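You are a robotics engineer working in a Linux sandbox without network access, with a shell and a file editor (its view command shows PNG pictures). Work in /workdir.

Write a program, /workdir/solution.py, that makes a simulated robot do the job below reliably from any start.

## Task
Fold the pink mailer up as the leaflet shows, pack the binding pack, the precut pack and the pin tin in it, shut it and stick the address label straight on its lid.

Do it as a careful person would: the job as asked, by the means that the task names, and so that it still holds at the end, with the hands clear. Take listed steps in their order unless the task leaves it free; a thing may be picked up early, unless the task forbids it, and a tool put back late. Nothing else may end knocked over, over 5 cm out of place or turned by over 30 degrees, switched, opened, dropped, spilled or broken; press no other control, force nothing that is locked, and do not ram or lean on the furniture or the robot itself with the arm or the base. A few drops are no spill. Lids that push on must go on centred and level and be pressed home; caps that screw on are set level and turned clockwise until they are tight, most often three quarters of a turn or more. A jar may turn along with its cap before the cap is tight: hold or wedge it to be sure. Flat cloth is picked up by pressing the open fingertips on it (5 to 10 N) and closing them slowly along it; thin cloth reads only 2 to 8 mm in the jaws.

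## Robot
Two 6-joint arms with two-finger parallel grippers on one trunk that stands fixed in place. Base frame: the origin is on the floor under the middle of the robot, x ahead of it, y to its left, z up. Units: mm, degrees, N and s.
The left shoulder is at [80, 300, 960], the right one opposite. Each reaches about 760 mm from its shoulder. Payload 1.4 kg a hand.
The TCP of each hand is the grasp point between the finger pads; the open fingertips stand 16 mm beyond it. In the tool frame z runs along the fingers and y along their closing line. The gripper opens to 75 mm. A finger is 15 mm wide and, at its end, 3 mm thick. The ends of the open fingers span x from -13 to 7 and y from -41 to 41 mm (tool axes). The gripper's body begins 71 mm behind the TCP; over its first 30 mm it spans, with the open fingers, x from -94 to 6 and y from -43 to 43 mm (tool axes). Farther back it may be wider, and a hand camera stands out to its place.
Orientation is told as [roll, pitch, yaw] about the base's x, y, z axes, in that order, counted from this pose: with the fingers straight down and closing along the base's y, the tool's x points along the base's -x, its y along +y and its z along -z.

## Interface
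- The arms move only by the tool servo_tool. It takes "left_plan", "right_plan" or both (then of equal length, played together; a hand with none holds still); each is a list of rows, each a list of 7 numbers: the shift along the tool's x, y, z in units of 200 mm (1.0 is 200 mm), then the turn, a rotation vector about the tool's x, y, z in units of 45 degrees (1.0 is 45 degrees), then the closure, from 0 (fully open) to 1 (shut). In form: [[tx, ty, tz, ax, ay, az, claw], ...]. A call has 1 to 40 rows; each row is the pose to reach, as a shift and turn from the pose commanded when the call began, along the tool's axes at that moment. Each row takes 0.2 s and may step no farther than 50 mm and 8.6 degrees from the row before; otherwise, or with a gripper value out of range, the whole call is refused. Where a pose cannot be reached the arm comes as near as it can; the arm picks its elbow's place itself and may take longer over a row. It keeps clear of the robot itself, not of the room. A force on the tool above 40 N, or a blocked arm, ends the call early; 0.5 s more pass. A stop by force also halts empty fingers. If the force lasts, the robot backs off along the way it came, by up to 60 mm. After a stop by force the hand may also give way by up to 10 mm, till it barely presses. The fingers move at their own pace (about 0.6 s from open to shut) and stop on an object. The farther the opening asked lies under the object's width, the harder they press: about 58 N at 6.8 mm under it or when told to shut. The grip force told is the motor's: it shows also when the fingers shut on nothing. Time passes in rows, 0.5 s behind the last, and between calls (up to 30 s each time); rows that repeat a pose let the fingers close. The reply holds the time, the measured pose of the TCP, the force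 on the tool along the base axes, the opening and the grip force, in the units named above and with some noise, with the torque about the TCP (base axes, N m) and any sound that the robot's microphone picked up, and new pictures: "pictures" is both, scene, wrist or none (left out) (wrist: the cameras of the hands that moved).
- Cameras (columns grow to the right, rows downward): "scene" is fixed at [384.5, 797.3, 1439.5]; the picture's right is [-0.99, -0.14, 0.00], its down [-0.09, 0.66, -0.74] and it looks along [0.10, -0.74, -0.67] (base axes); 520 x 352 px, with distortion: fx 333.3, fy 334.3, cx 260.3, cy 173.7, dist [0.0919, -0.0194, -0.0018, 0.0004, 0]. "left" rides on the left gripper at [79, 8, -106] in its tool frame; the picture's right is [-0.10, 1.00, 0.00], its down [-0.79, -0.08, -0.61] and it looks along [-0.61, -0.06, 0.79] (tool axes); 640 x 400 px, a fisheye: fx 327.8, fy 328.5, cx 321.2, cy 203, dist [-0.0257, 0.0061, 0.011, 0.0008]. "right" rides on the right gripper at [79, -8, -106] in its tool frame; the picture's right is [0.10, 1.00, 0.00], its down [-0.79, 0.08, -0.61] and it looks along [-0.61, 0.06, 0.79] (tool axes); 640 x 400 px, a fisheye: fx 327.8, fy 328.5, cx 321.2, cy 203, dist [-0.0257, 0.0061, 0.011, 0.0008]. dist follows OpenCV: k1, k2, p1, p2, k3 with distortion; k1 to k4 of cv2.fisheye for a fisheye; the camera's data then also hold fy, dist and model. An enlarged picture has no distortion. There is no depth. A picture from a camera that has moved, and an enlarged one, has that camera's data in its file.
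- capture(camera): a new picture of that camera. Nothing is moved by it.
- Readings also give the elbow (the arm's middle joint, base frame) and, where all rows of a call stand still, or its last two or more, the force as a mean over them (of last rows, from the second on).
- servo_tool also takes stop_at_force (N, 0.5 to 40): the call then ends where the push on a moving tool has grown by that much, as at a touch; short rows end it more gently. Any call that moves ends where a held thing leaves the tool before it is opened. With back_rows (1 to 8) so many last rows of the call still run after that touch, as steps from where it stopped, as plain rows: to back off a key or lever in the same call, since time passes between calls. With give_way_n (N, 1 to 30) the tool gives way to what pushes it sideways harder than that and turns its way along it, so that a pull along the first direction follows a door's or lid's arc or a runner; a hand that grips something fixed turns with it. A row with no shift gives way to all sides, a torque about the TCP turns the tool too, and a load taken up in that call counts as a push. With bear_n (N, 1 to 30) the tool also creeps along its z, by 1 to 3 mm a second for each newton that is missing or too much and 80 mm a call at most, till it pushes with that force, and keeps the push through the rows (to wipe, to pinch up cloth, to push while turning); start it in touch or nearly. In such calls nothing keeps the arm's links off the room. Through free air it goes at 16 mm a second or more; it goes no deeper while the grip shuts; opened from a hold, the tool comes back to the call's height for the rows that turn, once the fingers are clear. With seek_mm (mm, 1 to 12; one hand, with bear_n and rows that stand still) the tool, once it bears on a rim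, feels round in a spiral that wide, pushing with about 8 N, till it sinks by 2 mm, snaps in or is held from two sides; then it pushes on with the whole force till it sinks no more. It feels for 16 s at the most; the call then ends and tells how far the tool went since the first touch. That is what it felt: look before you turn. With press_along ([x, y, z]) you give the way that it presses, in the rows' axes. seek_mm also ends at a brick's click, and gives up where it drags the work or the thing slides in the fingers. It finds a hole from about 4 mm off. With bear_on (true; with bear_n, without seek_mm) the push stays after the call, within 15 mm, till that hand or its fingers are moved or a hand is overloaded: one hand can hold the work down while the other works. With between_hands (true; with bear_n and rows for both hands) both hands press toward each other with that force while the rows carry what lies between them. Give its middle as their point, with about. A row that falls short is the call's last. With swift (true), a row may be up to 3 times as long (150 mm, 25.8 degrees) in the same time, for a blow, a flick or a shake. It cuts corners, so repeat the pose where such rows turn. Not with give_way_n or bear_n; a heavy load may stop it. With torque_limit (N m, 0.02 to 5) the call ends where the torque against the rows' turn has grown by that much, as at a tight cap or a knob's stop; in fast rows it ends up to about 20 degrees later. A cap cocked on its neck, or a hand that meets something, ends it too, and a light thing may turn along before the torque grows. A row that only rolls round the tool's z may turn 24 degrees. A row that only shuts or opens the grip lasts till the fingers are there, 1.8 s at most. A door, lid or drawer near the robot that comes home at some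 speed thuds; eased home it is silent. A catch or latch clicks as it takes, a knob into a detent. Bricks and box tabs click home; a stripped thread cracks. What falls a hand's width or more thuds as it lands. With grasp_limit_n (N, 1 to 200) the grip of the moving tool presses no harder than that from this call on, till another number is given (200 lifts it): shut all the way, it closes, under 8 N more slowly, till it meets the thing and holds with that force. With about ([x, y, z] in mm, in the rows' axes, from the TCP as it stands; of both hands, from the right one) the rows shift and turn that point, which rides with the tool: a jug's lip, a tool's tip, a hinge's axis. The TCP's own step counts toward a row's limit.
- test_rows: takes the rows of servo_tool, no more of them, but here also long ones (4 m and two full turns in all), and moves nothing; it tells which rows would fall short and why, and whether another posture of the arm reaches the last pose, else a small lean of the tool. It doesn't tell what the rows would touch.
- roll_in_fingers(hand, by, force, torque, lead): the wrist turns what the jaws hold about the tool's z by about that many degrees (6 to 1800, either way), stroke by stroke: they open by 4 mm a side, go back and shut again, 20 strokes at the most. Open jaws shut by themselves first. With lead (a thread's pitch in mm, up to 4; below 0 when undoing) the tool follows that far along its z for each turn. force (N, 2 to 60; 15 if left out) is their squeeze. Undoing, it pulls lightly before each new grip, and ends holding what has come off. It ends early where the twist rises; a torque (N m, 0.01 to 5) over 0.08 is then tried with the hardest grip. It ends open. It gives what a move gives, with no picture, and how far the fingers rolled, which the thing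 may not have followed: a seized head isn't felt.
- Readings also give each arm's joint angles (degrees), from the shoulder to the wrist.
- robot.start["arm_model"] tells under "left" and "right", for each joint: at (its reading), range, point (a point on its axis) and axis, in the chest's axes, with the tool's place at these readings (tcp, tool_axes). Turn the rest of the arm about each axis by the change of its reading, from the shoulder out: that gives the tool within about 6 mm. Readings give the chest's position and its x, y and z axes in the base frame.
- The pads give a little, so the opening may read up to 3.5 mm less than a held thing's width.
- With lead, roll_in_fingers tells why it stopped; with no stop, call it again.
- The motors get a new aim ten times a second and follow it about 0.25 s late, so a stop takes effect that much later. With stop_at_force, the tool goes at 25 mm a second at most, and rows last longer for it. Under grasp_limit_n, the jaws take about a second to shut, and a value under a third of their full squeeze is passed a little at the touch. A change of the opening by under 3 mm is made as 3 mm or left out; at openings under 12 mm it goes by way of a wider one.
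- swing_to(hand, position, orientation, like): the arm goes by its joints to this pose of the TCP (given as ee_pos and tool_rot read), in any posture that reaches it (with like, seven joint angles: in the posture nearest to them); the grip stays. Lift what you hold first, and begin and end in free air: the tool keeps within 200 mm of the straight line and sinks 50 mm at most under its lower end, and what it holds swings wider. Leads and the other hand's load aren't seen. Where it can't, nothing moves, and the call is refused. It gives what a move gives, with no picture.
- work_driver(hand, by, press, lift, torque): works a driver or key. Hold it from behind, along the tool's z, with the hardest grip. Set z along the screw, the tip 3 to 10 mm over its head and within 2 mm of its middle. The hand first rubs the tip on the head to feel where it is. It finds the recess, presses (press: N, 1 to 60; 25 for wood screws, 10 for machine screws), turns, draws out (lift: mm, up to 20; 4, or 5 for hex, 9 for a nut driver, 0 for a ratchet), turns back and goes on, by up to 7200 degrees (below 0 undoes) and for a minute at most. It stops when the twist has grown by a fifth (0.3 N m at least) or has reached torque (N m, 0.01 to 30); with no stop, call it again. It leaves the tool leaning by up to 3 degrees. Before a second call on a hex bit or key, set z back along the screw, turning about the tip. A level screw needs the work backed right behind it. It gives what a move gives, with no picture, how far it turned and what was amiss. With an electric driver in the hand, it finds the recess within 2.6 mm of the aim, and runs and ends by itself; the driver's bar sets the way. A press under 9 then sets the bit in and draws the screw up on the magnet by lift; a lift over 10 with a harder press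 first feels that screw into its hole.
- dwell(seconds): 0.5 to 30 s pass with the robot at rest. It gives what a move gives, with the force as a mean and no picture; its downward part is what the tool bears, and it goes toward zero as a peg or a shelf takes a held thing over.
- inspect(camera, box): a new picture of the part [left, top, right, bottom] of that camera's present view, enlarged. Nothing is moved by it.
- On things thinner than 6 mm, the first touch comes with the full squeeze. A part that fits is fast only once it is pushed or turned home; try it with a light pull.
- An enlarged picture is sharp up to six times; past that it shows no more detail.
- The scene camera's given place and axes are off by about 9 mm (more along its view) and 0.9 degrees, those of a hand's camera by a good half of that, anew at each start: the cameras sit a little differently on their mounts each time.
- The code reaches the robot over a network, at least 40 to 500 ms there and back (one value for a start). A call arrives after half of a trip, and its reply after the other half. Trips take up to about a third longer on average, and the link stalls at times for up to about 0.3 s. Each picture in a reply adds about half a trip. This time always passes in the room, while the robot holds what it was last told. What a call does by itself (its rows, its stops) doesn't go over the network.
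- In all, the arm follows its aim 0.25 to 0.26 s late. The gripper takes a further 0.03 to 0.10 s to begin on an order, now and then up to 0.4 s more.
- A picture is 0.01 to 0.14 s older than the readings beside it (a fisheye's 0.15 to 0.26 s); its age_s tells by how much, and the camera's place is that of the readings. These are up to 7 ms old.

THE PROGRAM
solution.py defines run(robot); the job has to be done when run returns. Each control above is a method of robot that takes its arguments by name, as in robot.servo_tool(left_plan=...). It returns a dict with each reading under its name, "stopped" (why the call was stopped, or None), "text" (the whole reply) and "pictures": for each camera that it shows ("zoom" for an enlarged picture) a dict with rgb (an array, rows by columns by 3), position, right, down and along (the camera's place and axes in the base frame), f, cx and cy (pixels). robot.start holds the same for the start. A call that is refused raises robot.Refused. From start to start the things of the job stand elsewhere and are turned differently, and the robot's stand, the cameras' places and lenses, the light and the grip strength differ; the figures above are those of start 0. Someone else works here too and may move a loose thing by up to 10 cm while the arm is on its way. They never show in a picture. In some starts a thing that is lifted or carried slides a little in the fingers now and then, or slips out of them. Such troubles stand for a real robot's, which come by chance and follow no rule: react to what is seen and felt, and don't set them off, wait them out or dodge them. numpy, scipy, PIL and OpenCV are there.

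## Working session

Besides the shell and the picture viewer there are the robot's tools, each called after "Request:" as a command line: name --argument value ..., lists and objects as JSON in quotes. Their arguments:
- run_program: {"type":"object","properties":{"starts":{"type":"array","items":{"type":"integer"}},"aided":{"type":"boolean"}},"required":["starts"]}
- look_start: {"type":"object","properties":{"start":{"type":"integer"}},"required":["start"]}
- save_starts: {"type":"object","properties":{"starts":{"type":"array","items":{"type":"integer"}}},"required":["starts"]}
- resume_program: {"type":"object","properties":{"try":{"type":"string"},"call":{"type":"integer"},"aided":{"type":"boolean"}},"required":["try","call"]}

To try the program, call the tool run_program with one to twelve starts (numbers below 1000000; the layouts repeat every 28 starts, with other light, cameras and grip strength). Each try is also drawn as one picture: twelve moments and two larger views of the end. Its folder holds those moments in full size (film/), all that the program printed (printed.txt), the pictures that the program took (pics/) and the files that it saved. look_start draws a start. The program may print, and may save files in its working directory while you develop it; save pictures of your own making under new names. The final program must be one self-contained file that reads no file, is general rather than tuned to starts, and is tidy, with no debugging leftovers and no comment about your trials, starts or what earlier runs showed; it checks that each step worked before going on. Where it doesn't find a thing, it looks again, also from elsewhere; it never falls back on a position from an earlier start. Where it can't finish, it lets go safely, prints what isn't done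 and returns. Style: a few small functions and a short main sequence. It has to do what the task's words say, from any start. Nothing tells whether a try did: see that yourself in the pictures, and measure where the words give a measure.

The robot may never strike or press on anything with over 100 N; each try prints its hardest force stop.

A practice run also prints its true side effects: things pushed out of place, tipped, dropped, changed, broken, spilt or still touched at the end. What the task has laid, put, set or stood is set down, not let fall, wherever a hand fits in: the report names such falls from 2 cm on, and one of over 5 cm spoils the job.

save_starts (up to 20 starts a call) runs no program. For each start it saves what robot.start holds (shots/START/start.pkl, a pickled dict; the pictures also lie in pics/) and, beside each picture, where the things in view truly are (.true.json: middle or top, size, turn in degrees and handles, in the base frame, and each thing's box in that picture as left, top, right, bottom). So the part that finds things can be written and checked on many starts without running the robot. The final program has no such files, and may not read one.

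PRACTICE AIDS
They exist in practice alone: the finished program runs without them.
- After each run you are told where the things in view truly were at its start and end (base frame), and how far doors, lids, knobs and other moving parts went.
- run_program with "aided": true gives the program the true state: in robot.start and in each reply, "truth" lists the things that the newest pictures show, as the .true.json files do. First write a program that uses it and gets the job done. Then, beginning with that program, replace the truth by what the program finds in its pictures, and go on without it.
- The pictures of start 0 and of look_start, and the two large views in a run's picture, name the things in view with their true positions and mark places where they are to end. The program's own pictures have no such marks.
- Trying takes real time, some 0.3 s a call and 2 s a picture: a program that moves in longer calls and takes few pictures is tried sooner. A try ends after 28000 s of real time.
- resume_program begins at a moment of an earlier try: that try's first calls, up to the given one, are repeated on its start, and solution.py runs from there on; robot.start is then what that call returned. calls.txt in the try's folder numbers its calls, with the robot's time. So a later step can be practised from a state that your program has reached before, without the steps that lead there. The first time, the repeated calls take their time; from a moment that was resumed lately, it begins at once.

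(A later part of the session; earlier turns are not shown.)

```bash
cd /workdir && cat final/e_view.py final/f_see.py final/g_calibrate.py
```

```text
# ---------------------------------------------------------------- pictures

def camera_pose(picture):
    u, _, vt = np.linalg.svd(np.column_stack([picture['right'], picture['down'], picture['along']]))
    return pose(picture['position'], u @ vt)


class View:
    """A picture with its lens; T is the camera's pose."""

    def __init__(self, picture):
        self.rgb, self.T = picture['rgb'], camera_pose(picture)
        self.focus = vec(picture['f'], picture.get('fy') or picture['f'])
        self.centre = vec(picture['cx'], picture['cy'])
        self.fisheye = picture.get('model') == 'fisheye'
        self.lens = picture.get('dist', np.zeros(5))

    def project(self, points):
        p = (points - self.T[:3, 3]) @ self.T[:3, :3]
        k = self.lens
        if self.fisheye:
            angle = np.arctan2(norm(p[..., :2]), p[..., 2])
            xy = unit(p[..., :2]) * (angle * np.polyval([*k[3::-1], 1], np.minimum(angle ** 2, 1.8)))[..., None]
        else:
            xy = p[..., :2] / np.maximum(p[..., 2:], 1)
            r2 = np.minimum((xy ** 2).sum(-1, keepdims=True), 2)
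            xy = xy * (np.polyval([k[4], k[1], k[0], 1], r2) + 2 * xy @ [[k[3]], [k[2]]]) + r2 * (k[3], k[2])
        return np.float32(xy * self.focus + self.centre)

    def sample(self, image, pixels, outside=0):
        """The image's values at these pixels (an array of rows of them)."""
        return cv2.remap(image, pixels, None, cv2.INTER_LINEAR, borderValue=outside)

    def develop(self, tint, hands):
        """Takes the colour cast out, and marks what is pink, what the arms leave clear and what is not dark either."""
        self.colour = cv2.GaussianBlur(np.float32(self.rgb / tint), (0, 0), 0.7)
        self.light = self.colour.mean(2)
        self.red, self.blue = ((self.colour[..., k] - self.colour[..., 1]) / (self.light + 20) for k in (0, 2))
        self.pink = np.min([self.red + self.blue, 4 * self.blue + 0.25, 2.5 * self.red], 0)
        self.bright = np.percentile(self.light, 80)
        self.clear = np.ones(self.light.shape, np.float32)
        for hand in hands:
            self.hide(hand.balls(hand.joints())[-8:], RADII[-8:])
        self.open = self.clear * cv2.erode(np.float32(self.light > 0.4 * self.bright), np.ones((3, 3)))
        return self

    def hide(self, balls, radii):
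        away = norm(balls - self.T[:3, 3])
        ahead = (balls - self.T[:3, 3]) @ self.T[:3, 2] > np.maximum(0.3 * away, 2 * radii)
        pixels, sizes = np.int32(self.project(balls)).tolist(), self.focus[0] * (2.4 * radii + 8) / away
        for k in np.flatnonzero(ahead[1:] & ahead[:-1]):
            cv2.line(self.clear, pixels[k], pixels[k + 1], 0, int(sizes[k:k + 2].max()))

    def plan(self, image, points):
        """The image's values at a grid of points; 0 where they are not in view."""
        return self.sample(image, self.project(points))


def tint_of(rgb):
    """The colour cast of a picture, from its bright and nearly grey parts."""
    pixels = cv2.blur(np.float32(rgb), (3, 3))[::4, ::4].reshape(-1, 3) + 4
    red, _, blue = np.log(pixels / pixels[:, 1:2]).T
    grey = (pixels[:, 1] > 90) & (pixels.max(1) < 250) & (red + blue < 0.1) & (abs(red - 0.1) < 0.2) & (blue > -0.4)
    if grey.sum() < 50:
        return vec(1.1, 1, 0.9)
    return np.exp([np.median(red[grey]), 0, np.percentile(blue[grey], 65)])


def photograph(rig, camera, reply):
    """The reply's picture, from where the camera truly is."""
    view = View(next(iter(reply['pictures'].values())))
    if camera == 'scene':
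        view.T = rig.scene.T @ nudge(rig.scene_flaws) @ inv(rig.scene.T) @ view.T
    else:
        hand = getattr(rig, camera)
        view.T = hand.pose() @ hand.camera @ nudge(hand.flaws[6:12])
    return view.develop(rig.tints.setdefault(camera, tint_of(view.rgb)), rig.hands)


def hand_view(hand):
    hand.move(hand.target(), hold=2)
    return photograph(hand.rig, hand.name, hand.rig.call('capture', camera=hand.name))


def scene_view(rig, points=None):
    """The scene camera's picture, enlarged about these points if any are given."""
    if points is None:
        return photograph(rig, 'scene', rig.call('capture', camera='scene'))
    pixels, size = rig.scene.project(points), rig.scene.rgb.shape[1::-1]
    low, high = np.clip(pixels.min(0) - 20, 0, np.subtract(size, 60)), np.clip(pixels.max(0) + 20, 60, size)
    return photograph(rig, 'scene', rig.call('inspect', camera='scene', box=np.int32([*low, *high]).tolist()))


# ---------------------------------------------------------------- seeing the mailer

PINK = 0.12
VIEW_SPREAD = np.repeat([1.2, 0.3], 3)
LYING_SPREAD = (10, 10, 0.7, 1, 1, 5)


def search(views, images, points, weights, places, yaws):
    """The pose on the table at which the images' values at the points, weighted, add up highest, and that sum."""
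    best = (-np.inf, None)
    for yaw in yaws:
        poses = lying(*places.T, yaw)
        scores = sum(v.sample(image, v.project(apply(poses, points))) for v, image in zip(views, images)) @ weights
        best = max(best, (scores.max(), poses[scores.argmax()]), key=lambda found: found[0])
    return best[::-1]


def search_near(views, images, points, weights, M, span, turn, count=7):
    steps = np.linspace(-1, 1, count)
    return search(views, images, points, weights, M[:2, 3] + span * grid(steps, steps), yaw_of(M) + turn * steps)


def search_mailer(views, angles, M, span, turn):
    """Roughly where the mailer is, if it is within a span and a turn of M."""
    images = [(np.float32(v.pink > PINK) - 0.6) * v.open for v in views]
    points = surface(angles)[::7]
    weights = np.ones(len(points))
    places = M[:2, 3] + grid(*[np.linspace(-span, span, 7 + span // 15)] * 2)
    M = search(views, images, points, weights, places, yaw_of(M) + np.linspace(-turn, turn, 3 + turn // 4))[0]
    return search_near(views, images, points, weights, M, 20, 8, 9)[0]


def first_hits(frames, eye, rays):
    """The nearest panel that each ray meets (-1: none), and how far away."""
    back = inv(frames)
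    origin, way = apply(back, eye)[:, None], unit(rays) @ np.swapaxes(back[:, :3, :3], 1, 2)
    far = (1 - origin[..., 2]) / (way[..., 2] + 1e-12)
    far[(far < 0) | (panel_at(origin + far[..., None] * way) != np.arange(len(frames))[:, None])] = np.inf
    return np.where(np.isfinite(far.min(0)), far.argmin(0), -1), far.min(0)


class Edges:
    """The mailer's edges that a view should show, and where it does show them, within a reach in mm."""

    def __init__(self, view, frames, panels, reach):
        self.eye = view.T[:3, 3]
        self.predict(view, frames, np.flatnonzero(np.isin(RIM_PANEL, panels)), reach < 7)
        self.found, self.planes = np.zeros(0, bool), np.zeros((0, 3))
        if len(self.index):
            self.match(view, reach)

    def predict(self, view, frames, index, with_inner):
        panel = RIM_PANEL[index]
        points, normal = placed(frames, panel, RIM[index]), frames[panel, :3, 2]
        out = placed(frames, panel, (RIM + RIM_OUT)[index]) - points
        rays = points - self.eye
        across = np.cross(unit(rays), np.cross(normal, out))
        facing = (unit(across) * out).sum(1)
        length, across = norm(across), unit(across) * np.sign(facing)[:, None]
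        beyond, far = first_hits(frames, self.eye, rays + 2.5 * across)
        marked = (abs((frames[beyond, :3, 2] * normal).sum(1)) < 0.9) | (abs(far - norm(rays)) > 15)
        shown = (first_hits(frames, self.eye, rays - 1.5 * out)[0] == panel) & (abs(facing) > 0.1)
        shown &= (beyond < 0) | (marked & with_inner)
        shown &= (view.sample(view.open, view.project(points)[None])[0] > 0.9) & (unit(rays) @ view.T[:3, 2] > 0.3)
        self.index, self.points, self.across, self.outer = index[shown], points[shown], across[shown], beyond[shown] < 0
        self.pixel = norm(rays[shown]) / view.focus[0]
        self.weight = length[shown] * np.where(self.outer, 1, 0.4)

    def match(self, view, reach):
        n = int(reach / np.median(self.pixel)) + 1
        offsets = np.arange(-n - 3, n + 4) * self.pixel[:, None]
        pixels = view.project(self.points[:, None] + offsets[..., None] * self.across[:, None])
        colour, pink, seen = (view.sample(image, pixels) for image in (view.colour, view.pink, view.open))
        contrast = norm(colour[:, 2:] - colour[:, :-2]) / (colour[:, 1:-1].mean(2) + 20)
        before, here, after = contrast[:, 1:-3], contrast[:, 2:-2], contrast[:, 3:-1]
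        fits = (pink[:, :-6] > PINK) & ((pink[:, 6:] < PINK) == self.outer[:, None]) & (seen[:, :-6] * seen[:, 6:] > 0.9)
        fits &= (here > 0.07) & (here >= before) & (here > after)
        best = np.arange(len(fits)), (fits * np.minimum(here, 0.3) * (1 - 0.6 * abs(np.linspace(-1, 1, 2 * n + 1)))).argmax(1)
        shift = 0.5 * (after - before)[best] / np.maximum((2 * here - before - after)[best], 1e-6)
        self.found = fits[best]
        self.offset = offsets[:, 3:-3][best] + np.clip(shift, -0.5, 0.5) * self.pixel
        rays = self.points - self.eye
        self.planes = self.across - unit(rays) * (self.offset / norm(rays))[:, None]

    def misses(self, frames):
        """How far the found edges lie from those of these frames."""
        index = self.index[self.found]
        return ((placed(frames, RIM_PANEL[index], RIM[index]) - self.eye) * self.planes[self.found]).sum(1)

    def score(self):
        return self.weight @ (self.found - 0.4)


class Estimate:
    """The mailer's pose and angles that fit the views best, given a guess and how far off it may be."""

    def __init__(self, views, M, angles, spread, doubts, reach=12):
        self.views, self.guess, self.names = views, (M, angles), list(doubts)
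        self.spread = np.r_[spread, list(doubts.values()), np.tile(VIEW_SPREAD, len(views) * (len(views) > 1))]
        self.x = np.zeros(len(self.spread))
        unsure = [name for name in NAMES if doubts.get(name, 0) > 6]
        for near in (reach, reach / 1.5, reach / 2.5):
            self.refine(panels_without(unsure), near)
        for k, name in enumerate(unsure):
            self.scan(name, panels_without(unsure[k + 1:]))
        for near in (5, 3.5, 2.5, 2):
            self.refine(panels_without([]), near)
        self.M, self.angles = self.state(self.x)
        self.doubts = dict(zip(self.names, np.sqrt(np.diag(self.covariance))[6:]))
        found = np.concatenate([e.found[e.outer] for e in self.edges])
        self.seen, self.agreement = found.sum(), found.sum() / (len(found) + 1e-9)

    def state(self, x):
        M, angles = self.guess
        return M @ nudge(x[:6]), angles | {name: angles[name] + d for name, d in zip(self.names, x[6:])}

    def frames(self, x):
        """The panels' poses for each view; each of several views may be a little off."""
        M, angles = self.state(x)
        shifts = x[6 + len(self.names):].reshape(-1, 6)
        return M @ (nudge(shifts) if len(shifts) else EYE[None])[:, None] @ folded(angles)

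    def scan(self, name, panels):
        """Tries one crease at all angles, and takes the best as the guess."""
        k, (M, angles) = 6 + self.names.index(name), self.guess
        moved = np.setdiff1d(panels, panels_without([name]))
        step = 220 / np.ptp(RIM[np.isin(RIM_PANEL, moved)] @ (*PANELS[name][2], 0)).clip(40)

        def score(turn):
            frames = self.frames(np.where(np.arange(len(self.x)) == k, turn, self.x))
            odds = 4 * np.log1p((turn / self.spread[k]) ** 2)
            return sum(Edges(v, own, moved, 2.5).score() for v, own in zip(self.views, frames)) - odds

        turn = max(np.arange(-70 if name == 'lid' or 'ear' in name else -10, 135, step) - angles[name], key=score)
        self.guess, self.x[k] = (M, angles | {name: angles[name] + turn}), 0

    def refine(self, panels, reach):
        self.edges = [Edges(v, frames, panels, reach) for v, frames in zip(self.views, self.frames(self.x))]
        noise = np.concatenate([np.hypot(e.pixel, 0.8)[e.found] for e in self.edges])
        weight = np.concatenate([e.weight[e.found] for e in self.edges]) / noise ** 2
        tries = map(self.frames, self.x + 0.01 * np.eye(len(self.x) + 1, len(self.x), -1))
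        misses = np.array([np.concatenate(list(map(Edges.misses, self.edges, frames))) for frames in tries])
        J, step = (misses[1:] - misses[0]) / 0.01, 0 * self.x
        for _ in range(6):
            trust = weight / (1 + ((misses[0] + step @ J) / np.maximum(reach / 4, 0.7 * noise)) ** 2)
            self.covariance = inv(J * trust @ J.T + np.diag(self.spread ** -2))
            step = -self.covariance @ (J * trust @ misses[0] + self.x / self.spread ** 2)
        self.x = self.x + step


def panels_without(names):
    """The panels that hang on none of these creases."""
    kept = [None]
    for name, panel in PANELS.items():
        if name not in names and panel[0] in kept:
            kept.append(name)
    return [NAMES.index(name) for name in kept[1:]]


def look(rig, *hands):
    """Brings what is known of the lying mailer up to date; returns the views taken for it."""
    box = rig.box
    doubts = {name: 1.5 for name, angle in box.angles.items() if abs(angle) > 5} | box.doubts
    views = [scene_view(rig, box.points())] + [hand_view(hand) for hand in hands]
    seen = Estimate(views, box.M, box.angles, LYING_SPREAD, doubts)
    if seen.agreement < 0.7 or seen.seen < 40:
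        views += [scene_view(rig)] + [hand_view(hand) for hand in rig.hands if hand not in hands]
        guesses = box.M, search_mailer(views, box.angles, box.M, 120, 36)
        seen = max((Estimate(views, M, box.angles, LYING_SPREAD, doubts) for M in guesses), key=lambda e: e.seen)
    if seen.agreement < 0.45 or seen.seen < 30:
        raise Failed('the mailer does not look as it should')
    M = lying(*seen.M[:2, 3], yaw_of(seen.M))
    for hand in rig.hands:
        if hand.hold:
            hand.grip = inv(M) @ box.M @ hand.grip
    box.M, box.angles = M, seen.angles
    box.doubts = {name: doubt for name, doubt in seen.doubts.items() if doubt > 1.5}
    note_look(rig, seen)
    return views


# ---------------------------------------------------------------- calibrating on the flat blank

FLAW_SPREAD = np.repeat([3, 3, 0.7, 1], [6, 3, 3, 6])
SPREADS = np.r_[FLAW_SPREAD, FLAW_SPREAD, 12, 12, 25, 1, 1, 1, 5, 1, 1]
SIGHTING_NOISE = np.diag(np.repeat([0.6, 0.15], 3) ** 2)
FLAT = Mailer(EYE).angles


def blank_in(view, M, span, turn):
    return Estimate([view], search_mailer([view], FLAT, M, span, turn), FLAT, np.repeat([25, 5], 3), {}, 20)


def sight_blank(rig, view, hand):
    """Notes how the blank lies before a camera."""
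    seen = blank_in(view, rig.box.M, 45, 8)
    if seen.seen > 60 and seen.agreement > 0.7:
        weights = np.linalg.cholesky(inv(seen.covariance + SIGHTING_NOISE)).T
        q = hand.motor_joints(hand.joints()) if hand else np.zeros(6)
        rig.sightings.append((hand.side if hand else 0, q, inv(view.T) @ seen.M, weights))
        fit_flaws(rig)


def fit_flaws(rig):
    """Finds the flaws of arms, cameras and trunk, and the blank's place, that explain the sightings."""
    sides, q, seen, weights = map(np.array, zip(*rig.sightings))

    def adopt(x):
        rig.left.flaws, rig.right.flaws, rig.scene_flaws, rig.trunk_flaws, place = np.split(x, (18, 36, 42, 45))
        rig.left.trunk = rig.right.trunk = pose(960 * UP) @ nudge(np.r_[0, 0, rig.trunk_flaws, 0]) @ pose(-960 * UP)
        rig.box.M = lying(*place)

    def misfit(x):
        adopt(x)
        cameras = np.tile(rig.scene.T @ nudge(rig.scene_flaws), (len(q), 1, 1))
        for hand in rig.hands:
            own = q[sides == hand.side]
            cameras[sides == hand.side] = hand.forward(own + slack(own, hand.flaws)) @ hand.camera @ nudge(hand.flaws[6:12])
        return np.r_[(weights @ change(seen, inv(cameras) @ rig.box.M)[..., None]).ravel(), x[:45] / SPREADS]

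    start = np.r_[rig.left.flaws, rig.right.flaws, rig.scene_flaws, rig.trunk_flaws, rig.box.M[:2, 3], yaw_of(rig.box.M)]
    adopt(least_squares(misfit, start, loss='soft_l1', f_scale=2, max_nfev=8).x)


def viewpoints(hand, count):
    """Tool poses, as unlike as may be, from which the hand's camera sees the blank well."""
    def some(low, high):
        return chance.uniform(low, high, 3000)

    chance = np.random.default_rng(0)
    R = lean(hand.side * some(-130, 40), some(0, 55), some(-110, 110))
    targets = apply(hand.rig.box.M, np.c_[some(-60, 60), some(0, 110), some(0, 0)])
    T = at(targets - (R @ hand.camera[:3, 2]) * some(240, 380)[:, None], R, hand.camera[:3, 3])
    q, margin = hand.solve(T)
    shapes = hand.shapes(q)
    balls = shapes[:, 0]
    good = (margin > 10) & ((balls[..., 2] - RADII).min(1) > TABLE + 105) & (balls[..., 0].max(1) < 590)
    good &= (stand_gap(shapes) > 40) & (arm_gap(shapes, hand.other.shapes(hand.other.joints())) > 60)
    good &= ((R @ hand.camera[:3, 2])[:, 2] < -0.6) & (abs(balls[:, :12, 1]).max(1) < 400)
    T, q = T[good], q[good] * (1.5, 2, 1.5, 1, 1, 0.7)
    chosen = [norm(q - q.mean(0)).argmin()]
    while len(chosen) < min(count, len(q)):
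        chosen.append(norm(q[:, None] - q[chosen]).min(1).argmax())
    tour = chosen[:1]
    while len(tour) < len(chosen):
        tour.append(min(set(chosen) - set(tour), key=lambda k: norm(q[k] - q[tour[-1]])))
    return T[tour]


def overviews(rig):
    """Views of the whole table, one after another: from the scene camera, then from the hands held high."""
    yield scene_view(rig)
    for hand in rig.hands:
        for x, y, towards in ((330, 300, 0), (330, 330, -80), (350, 90, 40)):
            hand.travel(at((x, y * hand.side, 955), lean(towards * hand.side, 0)), 75)
            yield hand_view(hand)
        hand.rest()


def find_blank(rig):
    """Looks for the flat blank all over the table."""
    for view in overviews(rig):
        seen = max((blank_in(view, lying(440, 40, yaw), 280, 20) for yaw in range(0, 360, 45)),
                   key=lambda e: e.seen * e.agreement ** 2)
        if seen.seen > 120 and seen.agreement > 0.75:
            heart = apply(seen.M, HEART)
            heart += (heart - view.T[:3, 3]) * (heart[2] - TABLE) / (view.T[2, 3] - heart[2])
            rig.box = Mailer(lying(*heart[:2], yaw_of(seen.M)) @ pose(-HEART))
            return
    raise Failed('the flat mailer was not found')


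def calibrate(rig, count=12):
    """Looks at the flat blank from many postures, to learn where the hands and cameras truly are."""
    for _ in range(3):
        for hand in rig.hands:
            hand.rest()
        find_blank(rig)
        rig.sightings = []
        for hand in rig.hands:
            hand.rest()
        sight_blank(rig, scene_view(rig, rig.box.points()), None)
        for hand in rig.hands:
            for T in viewpoints(hand, count):
                hand.travel(T, 75)
                sight_blank(rig, hand_view(hand), hand)
            hand.rest()
        again = Estimate([scene_view(rig, rig.box.points())], rig.box.M, FLAT, (1, 1, 0.5, 0.1, 0.1, 0.3), {}, 5)
        if again.agreement > 0.6 and len(rig.sightings) > 1.5 * count:
            return
    raise Failed('the hands could not be calibrated on the blank')
```

```bash
cd /workdir && cat final/h_bench.py final/i_poses.py final/j_plan.py
```

```text
# ---------------------------------------------------------------- seeing the table and the packs

CELL = 4


def level(xs, ys, z=TABLE):
    """A grid of points at one height, with a row for each x."""
    return grid(xs, ys, [z]).reshape(len(xs), len(ys), 3)


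def front_edge(views, xs, ys, slopes):
    """The line x = a + b y along which the light table gives way to the dark floor."""
    drop, points = 0, level(xs, ys)
    for view in views:
        on, off = (view.plan(view.light, points + d * X) for d in (1.5, -1.5))
        bare = view.plan(view.open * (view.pink < PINK), points + 6 * X) * (view.plan(view.open, points - 6 * X) < 0.1)
        drop = drop + bare * (off > 0) * np.maximum(on - off, 0) / view.bright
    rows = np.clip(np.arange(len(xs))[:, None] + np.rint(slopes[:, None, None] * ys).astype(int), 0, len(xs) - 1)
    scores = cv2.GaussianBlur(drop[rows, np.arange(len(ys))].sum(2), (5, 1), 1)
    slope, x = np.unravel_index(scores.argmax(), scores.shape)
    return vec(xs[x], slopes[slope])


def plain(view, points):
    """Whether the view shows bare table or flat card at the points."""
    colour = cv2.blur(view.plan(view.colour, points), (2, 2))
    contrast = cv2.morphologyEx(colour, cv2.MORPH_GRADIENT, np.ones((3, 3))).max(2) / (colour.mean(2) + 20)
    good = (contrast < 0.09) & (view.plan(view.open, points) > 0.9) & (view.plan(view.blue, points) > -0.45)
    return cv2.erode(np.uint8(good), np.ones((3, 3))) > 0


class Bench:
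    """The table: its front edge, its left end and the outline of what stands on it."""

    def __init__(self, views, loose):
        self.edge = front_edge(views, np.arange(150, 420), np.arange(-400, 400, 5), np.linspace(-0.05, 0.05, 21))
        self.frame = lying(self.edge[0], 0, -np.degrees(self.edge[1]))
        self.end = self.find_end(views)
        cells = apply(self.frame, level(np.arange(50, 560, CELL), np.arange(-600, 680, CELL), 0))
        taken = ~np.any([plain(view, cells) for view in views], 0) & (abs(self.inside(cells)[1]) > 24)
        taken &= cKDTree(loose[:, :2]).query(cells[..., :2])[0] > 22
        self.feet = cells[cv2.erode(np.uint8(taken), np.ones((3, 3))) > 0]
        self.tree = cKDTree(self.feet[:, :2])

    def find_end(self, views):
        """The dark seam between the table and the bench beside it."""
        ys = np.arange(180, 620, 2)
        points, seam = apply(self.frame, level(np.arange(20, 380, 10), ys, 0)), 0
        for view in views:
            light = [view.plan(view.light, points + d * Y) for d in (0, 12, -12)]
            seam = seam + np.clip((np.minimum(*light[1:]) - light[0]) / view.bright, 0, 0.4).sum(0)
        return ys[seam.argmax()]

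    def inside(self, points):
        """How far the points lie from the table's front edge and from its left end."""
        local = apply(inv(self.frame), points)
        return local[..., 0], self.end - local[..., 1]

    def room(self, points):
        return np.minimum(self.tree.query(points[..., :2], distance_upper_bound=100)[0], 100)

    def points(self):
        return np.vstack([self.feet[k::7] + height * UP for k, height in enumerate((15, 35, 55, 75))])


class Pack:
    """One of the things to pack: its size, a test for its hue and, once seen, its pose."""

    def __init__(self, name, size, hue, coloured_sides, side, slot, across, rake):
        self.name, self.size, self.hue, self.T = name, vec(*size), hue, None
        self.side, self.slot, self.across, self.rake = side, slot, across, rake
        self.corners = grid((-0.47, 0.47), (-0.46, 0.46), (0.9, 0.3) if coloured_sides else (1,)) * size

    def shows(self, view):
        return np.float32(self.hue(view)) * view.clear

    def points(self):
        return apply(self.T, grid(*[np.linspace(-0.5, 0.5, 5)] * 2, (0.8,)) * self.size)

    def width(self, grasp):
        return abs(grasp[..., :2, 1]) @ self.size[:2]

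    def find(self, views, centre, span):
        """Looks for the pack within a span of the centre; returns whether the views show it."""
        points = level(*(np.arange(c - s, c + s, CELL) for c, s in zip(centre, span)), TABLE + 14)
        share = sum(cv2.blur(view.plan(self.shows(view), points), (17, 17)) for view in views)
        return share.max() > 0.12 and self.measure(views, points.reshape(-1, 3)[share.argmax()])

    def measure(self, views, spot):
        """Fits the pack's outline to that of its colour near a spot; returns whether it fits."""
        ways = rot(UP, np.arange(0, 360, 15))[:, 0]
        points = level(*(np.arange(c - 70, c + 70) for c in spot[:2]), TABLE + self.size[2])
        eyes, extents = [], []
        for view in views:
            mask = cv2.morphologyEx(view.plan(self.shows(view), points), cv2.MORPH_OPEN, np.ones((3, 3))) > 0.5
            if mask.sum() > 300:
                eyes.append(view.T[:3, 3])
                extents.append((points[mask] @ ways.T).max(0))
        if not eyes:
            return False
        eyes = np.array(eyes)[:, None]

        def misfit(x):
            corners = apply(lying(*x), self.corners)
            seen = eyes + (corners - eyes) * (points[0, 0, 2] - eyes[..., 2:]) / (corners - eyes)[..., 2:]
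            return ((seen @ ways.T).max(1) - extents).ravel()

        fit = min((least_squares(misfit, (*spot[:2], yaw), loss='soft_l1', f_scale=1.5) for yaw in range(0, 180, 30)),
                  key=lambda result: result.cost)
        miss = np.percentile(abs(fit.fun).reshape(len(eyes), -1), 80, 1).min()
        if miss < 7:
            before = 0 if self.T is None else yaw_of(self.T)
            self.T = lying(*fit.x[:2], before + wrapped(fit.x[2] - before, 90 if self.size[0] == self.size[1] else 180))
        return miss < 7


def is_blue(view):
    return (view.blue > 0.2) & (view.red < 0.03)


def is_yellow(view):
    return (view.blue < -0.45) & (view.red > 0.05) & (view.red < -view.blue)


def is_teal(view):
    return (view.red < -0.17) & (view.blue < 0.12)


def new_packs():
    """The packs, each with its hand, its slot (u, v, the hand's heading), the headings to take it at and the rake."""
    return [Pack('binding pack', (80, 40, 16), is_blue, True, -1, (8, 4, 90), (0, 180), 20),
            Pack('pin tin', (60, 36, 16), is_yellow, True, 1, (52.5, 2, 0), (90, 270), 26),
            Pack('precut pack', (52, 52, 17), is_teal, False, 1, (-46.5, 2, 0), (0, 90, 180, 270), 10)]


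def find_pack(rig, pack, views=()):
    """Looks for a pack all over the table: in these views, then in new ones."""
    def found(views):
        return pack.find(views, (490, 60), (290, 570))

    if not (views and found(views)) and not any(found([view]) for view in overviews(rig)):
        raise Failed(f'the {pack.name} was not found')


def survey(rig):
    views = list(overviews(rig))
    for pack in rig.packs:
        find_pack(rig, pack, views)
    rig.bench = Bench(views, np.vstack([thing.points() for thing in (rig.box, *rig.packs)]))


# ---------------------------------------------------------------- the hands' poses, in the mailer's frame

def aimed(side, towards, tilt, roll, rake=0):
    """An orientation of the left hand (side 1), or its mirror image."""
    return lean(90 - side * (90 - towards), tilt, side * roll, rake)


def grip_on(panel, angles, point, towards, flip):
    """The jaws about a panel, with their tips at a point of it and heading along it."""
    return panel_frame(panel, angles) @ at(vec(*point, 1), axes(vec(cos(towards), sin(towards), 0), flip * UP))


def side_name(side):
    return 'left ' if side > 0 else 'right '


CORNER = vec(-210, 35, 1)
TIPPER = lean(180, 20, 90, 10)
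FLOOR_PRESS = at(vec(-50, 40, 3), aimed(1, -15, 42, 0))
FIRST_GRIP = grip_on('front', {'front': 88}, (45, -90), 62, 1)
FRONT_GRIP = grip_on('front', {'front': 88}, (62, -90), 115, -1)
FRONT = Crease('front', 45, {})


def under_front(depth, height=7):
    return at(FRONT.point(61 - depth, height), lean(90, 52, -90, 15))


def front_stop(angle, behind=4):
    radius, tilt, rake = (np.interp(angle, (10, 45, 90, 140), keys)
                          for keys in ((45, 42, 42, 46), (52, 48, 30, 20), (15, 22, 32, 35)))
    return at(FRONT.arc(angle, radius, behind), lean(90, tilt, -90, rake)), 0, [FRONT.way(angle + 90), FRONT.way(angle)]


def wall_grip(side, height=25):
    return at(Crease(side_name(side) + 'outer', -12, {}).point(-2.4, height), aimed(side, 0, 0, 90, 25))


def tipped(side, roll, pitch, pivot=150):
    """The mailer with one side and its back raised."""
    return about(side * pivot * X, side * Y, roll) @ about(-58.5 * Y, X, pitch)


def lid_grip(back, lid):
    return grip_on('lid', {'back': back, 'lid': lid}, (-55, 212), -13, -1)


BACK_FOLD = [(45, 0), (55, -10), (65, -22), (75, -35), (90, -50), (105, -60), (120, -68), (135, -74), (150, -80)]


def ear_stop(side, wall, angles, angle, radius=40, behind=5):
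    crease = Crease(f'{side_name(side)}{wall} ear', -90.5 if wall == 'front' else 74.5, angles)
    attitude = (-12, 45, 15) if wall == 'front' else vec(-8, 50, 80) + vec(45, -5, 25) * max(angle, 0) / 150
    return at(crease.arc(angle, radius, behind), aimed(side, *attitude)), 0, [crease.way(angle + 90)]


# The side wall's way up and over: the angles of its outer and inner part, where the finger meets the inner part,
# the hand's tilt and rake, its gap, and how far the pad lies from the finger's outside.
ROLL_KEYS = np.array([(14, 3, 42, 50, 0, 0, 3), (26, 10, 41, 50, 3, 0, 3), (45, 20, 38, 50, 5, 0, 3),
                      (90, 45, 33, 40, 20, 10, 3), (90, 90, 40, 15, 25, 58, 1.5), (90, 130, 47, 5, 25, 54, 0),
                      (90, 165, 53, 2, 25, 26, 0)])


def roll_stop(side, outer, inner, radius, tilt, rake, gap, lead):
    crease = Crease(side_name(side) + 'outer', -12, {})
    along, across = crease.way(outer + inner), crease.way(outer + inner + 90)
    p = crease.arc(outer, 62) + 4.7 * crease.way(outer + inner / 2) + radius * along - 1.5 * across
    return at(p, aimed(side, 0, tilt, 90, rake), finger(-side * (gap / 2 + lead))), gap, [across, along]


def beside_wall(side, out, height):
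    return at(Crease(side_name(side) + 'outer', -12, {}).point(out, height), aimed(side, 0, 50, 90))


def slot(pack):
    u, v, towards = pack.slot
    return at(vec(u, v, 8), lean(towards, pack.rake))


def open_box(lid, tuck=0):
    return dict.fromkeys(NAMES[1:], 90) | {'lid': lid, 'tuck': tuck, 'left wing': 0, 'right wing': 0}


def lid_clamp(lid):
    return grip_on('lid', open_box(lid), (-60, 165), -12, -1)


def tuck_clamp(lid, tuck):
    return grip_on('tuck', open_box(lid, tuck), (24, 252), -110, 1)


def astride(crease, flip, dip, rake, angle, slack, radius, behind):
    """One finger's end on a flap of the lid, the other finger behind the crease."""
    R = axes(-crease.way(dip), flip * crease.way(dip + 90)) @ rot(Y, rake)
    gap = np.clip(radius * (sin(angle - dip) + max(cos(angle - dip) * sin(dip) / cos(dip), 0)) + 2 + slack, 20, 74)
    return at(crease.arc(angle, radius, behind), R, finger(flip * gap / 2)), gap, [crease.way(angle + 90), crease.way(angle)]


def flap_stop(name, angles, angle, slack=26):
    along, *attitude = {'tuck': (25, 1, -5, -27), 'right wing': (174, 1, 18, 12), 'left wing': (174, -1, 18, 12)}[name]
    return astride(Crease(name, along, angles), *attitude, angle, slack, 42, np.interp(angle, (0, 90), (6, 1)))


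def flap_entry(name, angles):
    """The poses and gaps that bring the fingers behind a flap."""
    T, gap, _ = flap_stop(name, angles, angles[name] - 23)
    return [(pose(90 * X) @ T if name == 'tuck' else backed(T, 50), gap), (T, gap)]


def hook_stop(lid, tuck, slack, behind=1):
    tilt, radius = np.interp(lid, (-8, 1, 21, 33, 45, 72), (16, 11, 6, 6, 17, 46)), np.interp(lid, (21, 72), (36, 30))
    return *astride(Crease('tuck', 25, open_box(lid)), 1, tilt - lid, -18, tuck, slack, radius, behind)[:2], XYZ


def lid_press(lid):
    """The rear finger on the lid, the other one beyond its front edge."""
    tilt, gap = (np.interp(lid, (73, 75, 78, 83, 90), keys) for keys in ((33, 22, 12, 3, 0), (40, 46, 52, 55, 55)))
    R = rot(X, tilt) @ axes(-UP, -Y) @ rot(Y, -18)
    return at(apply(panel_frame('lid', open_box(lid)), (25, 208, -0.5)), R, finger(-gap / 2)), gap, XYZ


def label_grasp(roll):
    return at(vec(0, -31, 0), lean(90, 60, roll))


def label_stop(roll, height):
    """The hand at a height over the label's place, with the far end of the hanging label over its own."""
    return pose((0, 76 - np.sqrt(76 ** 2 - min(height, 40) ** 2), height)) @ label_grasp(roll)


def label_press(u, v):
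    return at(vec(u, v, LID), lean(30, 25))


# ---------------------------------------------------------------- choosing where to work

def ease(hand, T, gap, things):
    """How well a hand can take up these poses: 1 is with room to spare, below 0 is not at all."""
    q, margin = hand.solve(T)
    _, room, stand = hand.room(q, gap, things)
    return np.min([margin / 10, room / 15, stand / 20], 0)


class Stage:
    """A piece of work: the mailer's usual place for it, its shapes, and the poses that both hands take up together."""

    def __init__(self, usual, shapes, pairs, rule=None):
        self.usual, self.rule = vec(*usual), rule or supported
        self.outline = np.vstack([placed(folded(angles), RIM_PANEL[::4], RIM[::4]) for angles in shapes])
        self.pairs = pairs

    def ease(self, rig, M):
        things = cKDTree(rig.bench.points())
        room = rig.bench.room(apply(M, self.outline)) + np.maximum(self.outline[:, 2] - 90, 0)
        scores = [self.rule(rig.bench, M), (room.min(-1) - 8) / 20]
        for pair in self.pairs:
            poses = [(hand, M @ T) for hand, T in zip(rig.hands, pair) if T is not None]
            scores += [ease(hand, T, 30, things) for hand, T in poses]
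            if len(poses) == 2:
                scores.append(arm_gap(*(hand.shapes(hand.solve(T)[0]) for hand, T in poses)) / 20)
        return np.min(scores, 0)

    def place(self, rig):
        best = self.usual
        for steps, counts in (((30, 45, 8), (4, 3, 2)), ((8, 18, 4), (3, 2, 1))):
            tries = best + steps * grid(*(range(-n, n + 1) for n in counts))
            scores = np.minimum(self.ease(rig, lying(*tries.T)), 1) - norm((tries - self.usual) / (900, 1500, 150))
            best = tries[scores.argmax()]
        return lying(*best)

    def space(self, rig, M):
        """Points of the mailer and the hands that come low over the table."""
        points = [apply(M, self.outline), apply(M, surface(FLAT)[abs(SURFACE[:, 1]) < 60])]
        for hand, T in ((h, T) for pair in self.pairs for h, T in zip(rig.hands, pair) if T is not None):
            points.append(hand.balls(hand.solve(M @ T)[0]) - np.outer(RADII, UP))
        points = np.vstack(points)
        return points[points[:, 2] < TABLE + 35]


def supported(bench, M):
    """The mailer's floor lies on the table."""
    front, left = bench.inside(apply(M, grid((-70, 70), (-58, 58), [0])))
    return np.minimum(front, left).min(-1) / 10


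def overhanging(bench, M):
    """The left wall's corner hangs over the table's edge, far enough to tip the blank by."""
    return np.minimum(1.3 - abs(bench.inside(apply(M, CORNER))[0] + 25) / 9, 1.6 - abs(yaw_of(inv(bench.frame) @ M) - 10) / 7)


def side_stage(side, usual, holder, shape):
    stops = [ear_stop(side, wall, shape, angle)[0] for wall in ('front', 'back') for angle in (0, 150)]
    stops += [backed(stops[0], 50), backed(stops[2], 50), beside_wall(side, 150, 12), wall_grip(side, 12)]
    stops += [roll_stop(side, *key)[0] for key in ROLL_KEYS[2:6]]
    return Stage(usual, [shape], [(T, holder)[::side] for T in stops])


def lid_stage(usual):
    forward, upright, clamp = open_box(15), open_box(-8, 70), tuck_clamp(-8, 70)

    def wrapping(name, angles):
        return [flap_entry(name, angles)[0][0], flap_stop(name, angles, 0)[0], flap_stop(name, angles, 150)[0]]

    pairs = [(lifted(slot(pack), height), None)[::pack.side] for pack in new_packs() for height in (0, 100)]
    pairs += [(backed(lid_clamp(-42), 80), None)] + [(lid_clamp(15), T) for T in wrapping('tuck', forward)]
    pairs += [(lid_clamp(-8), T) for T in wrapping('right wing', upright)] + [(T, clamp) for T in wrapping('left wing', upright)]
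    pairs += [(None, lifted(hook_stop(-8, 70, 18)[0], 25))]
    pairs += [(label_press(0, 25), pose((0, -way, LID)) @ label_stop(roll, 13)) for roll in (90, -90) for way in (0, 22)]
    return Stage(usual, [open_box(-42)], pairs)


def stages():
    walls = {'front': 88, 'back': 88, 'lid': -40}
    left_wall = {'left ' + name: 90 for name in ('front ear', 'back ear', 'outer', 'top', 'inner')}
    raised = tipped(1, 16, 5)
    return {
        'front': Stage((460, 0, 8), [FLAT], [(at(CORNER, TIPPER), under_front(-30))]
                       + [(FLOOR_PRESS, front_stop(angle)[0]) for angle in (20, 90, 140)] + [(None, FIRST_GRIP)], overhanging),
        'back': Stage((405, 10, -62), [{'front': 88}],
                      [(backed(raised @ lid_grip(0, 0), way), raised @ FRONT_GRIP) for way in (0, 90)]
                      + [(lid_grip(*key), FRONT_GRIP) for key in [*BACK_FOLD[::2], (166, -86)]]),
        'left': side_stage(1, (450, 50, -72), FRONT_GRIP, walls),
        'right': side_stage(-1, (450, -20, -104), wall_grip(1), walls | left_wall),
        'lid': lid_stage((425, -40, -77))}


STAGES = stages()


def plan(rig):
    survey(rig)
    rig.places = {name: stage.place(rig) for name, stage in STAGES.items()}
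```

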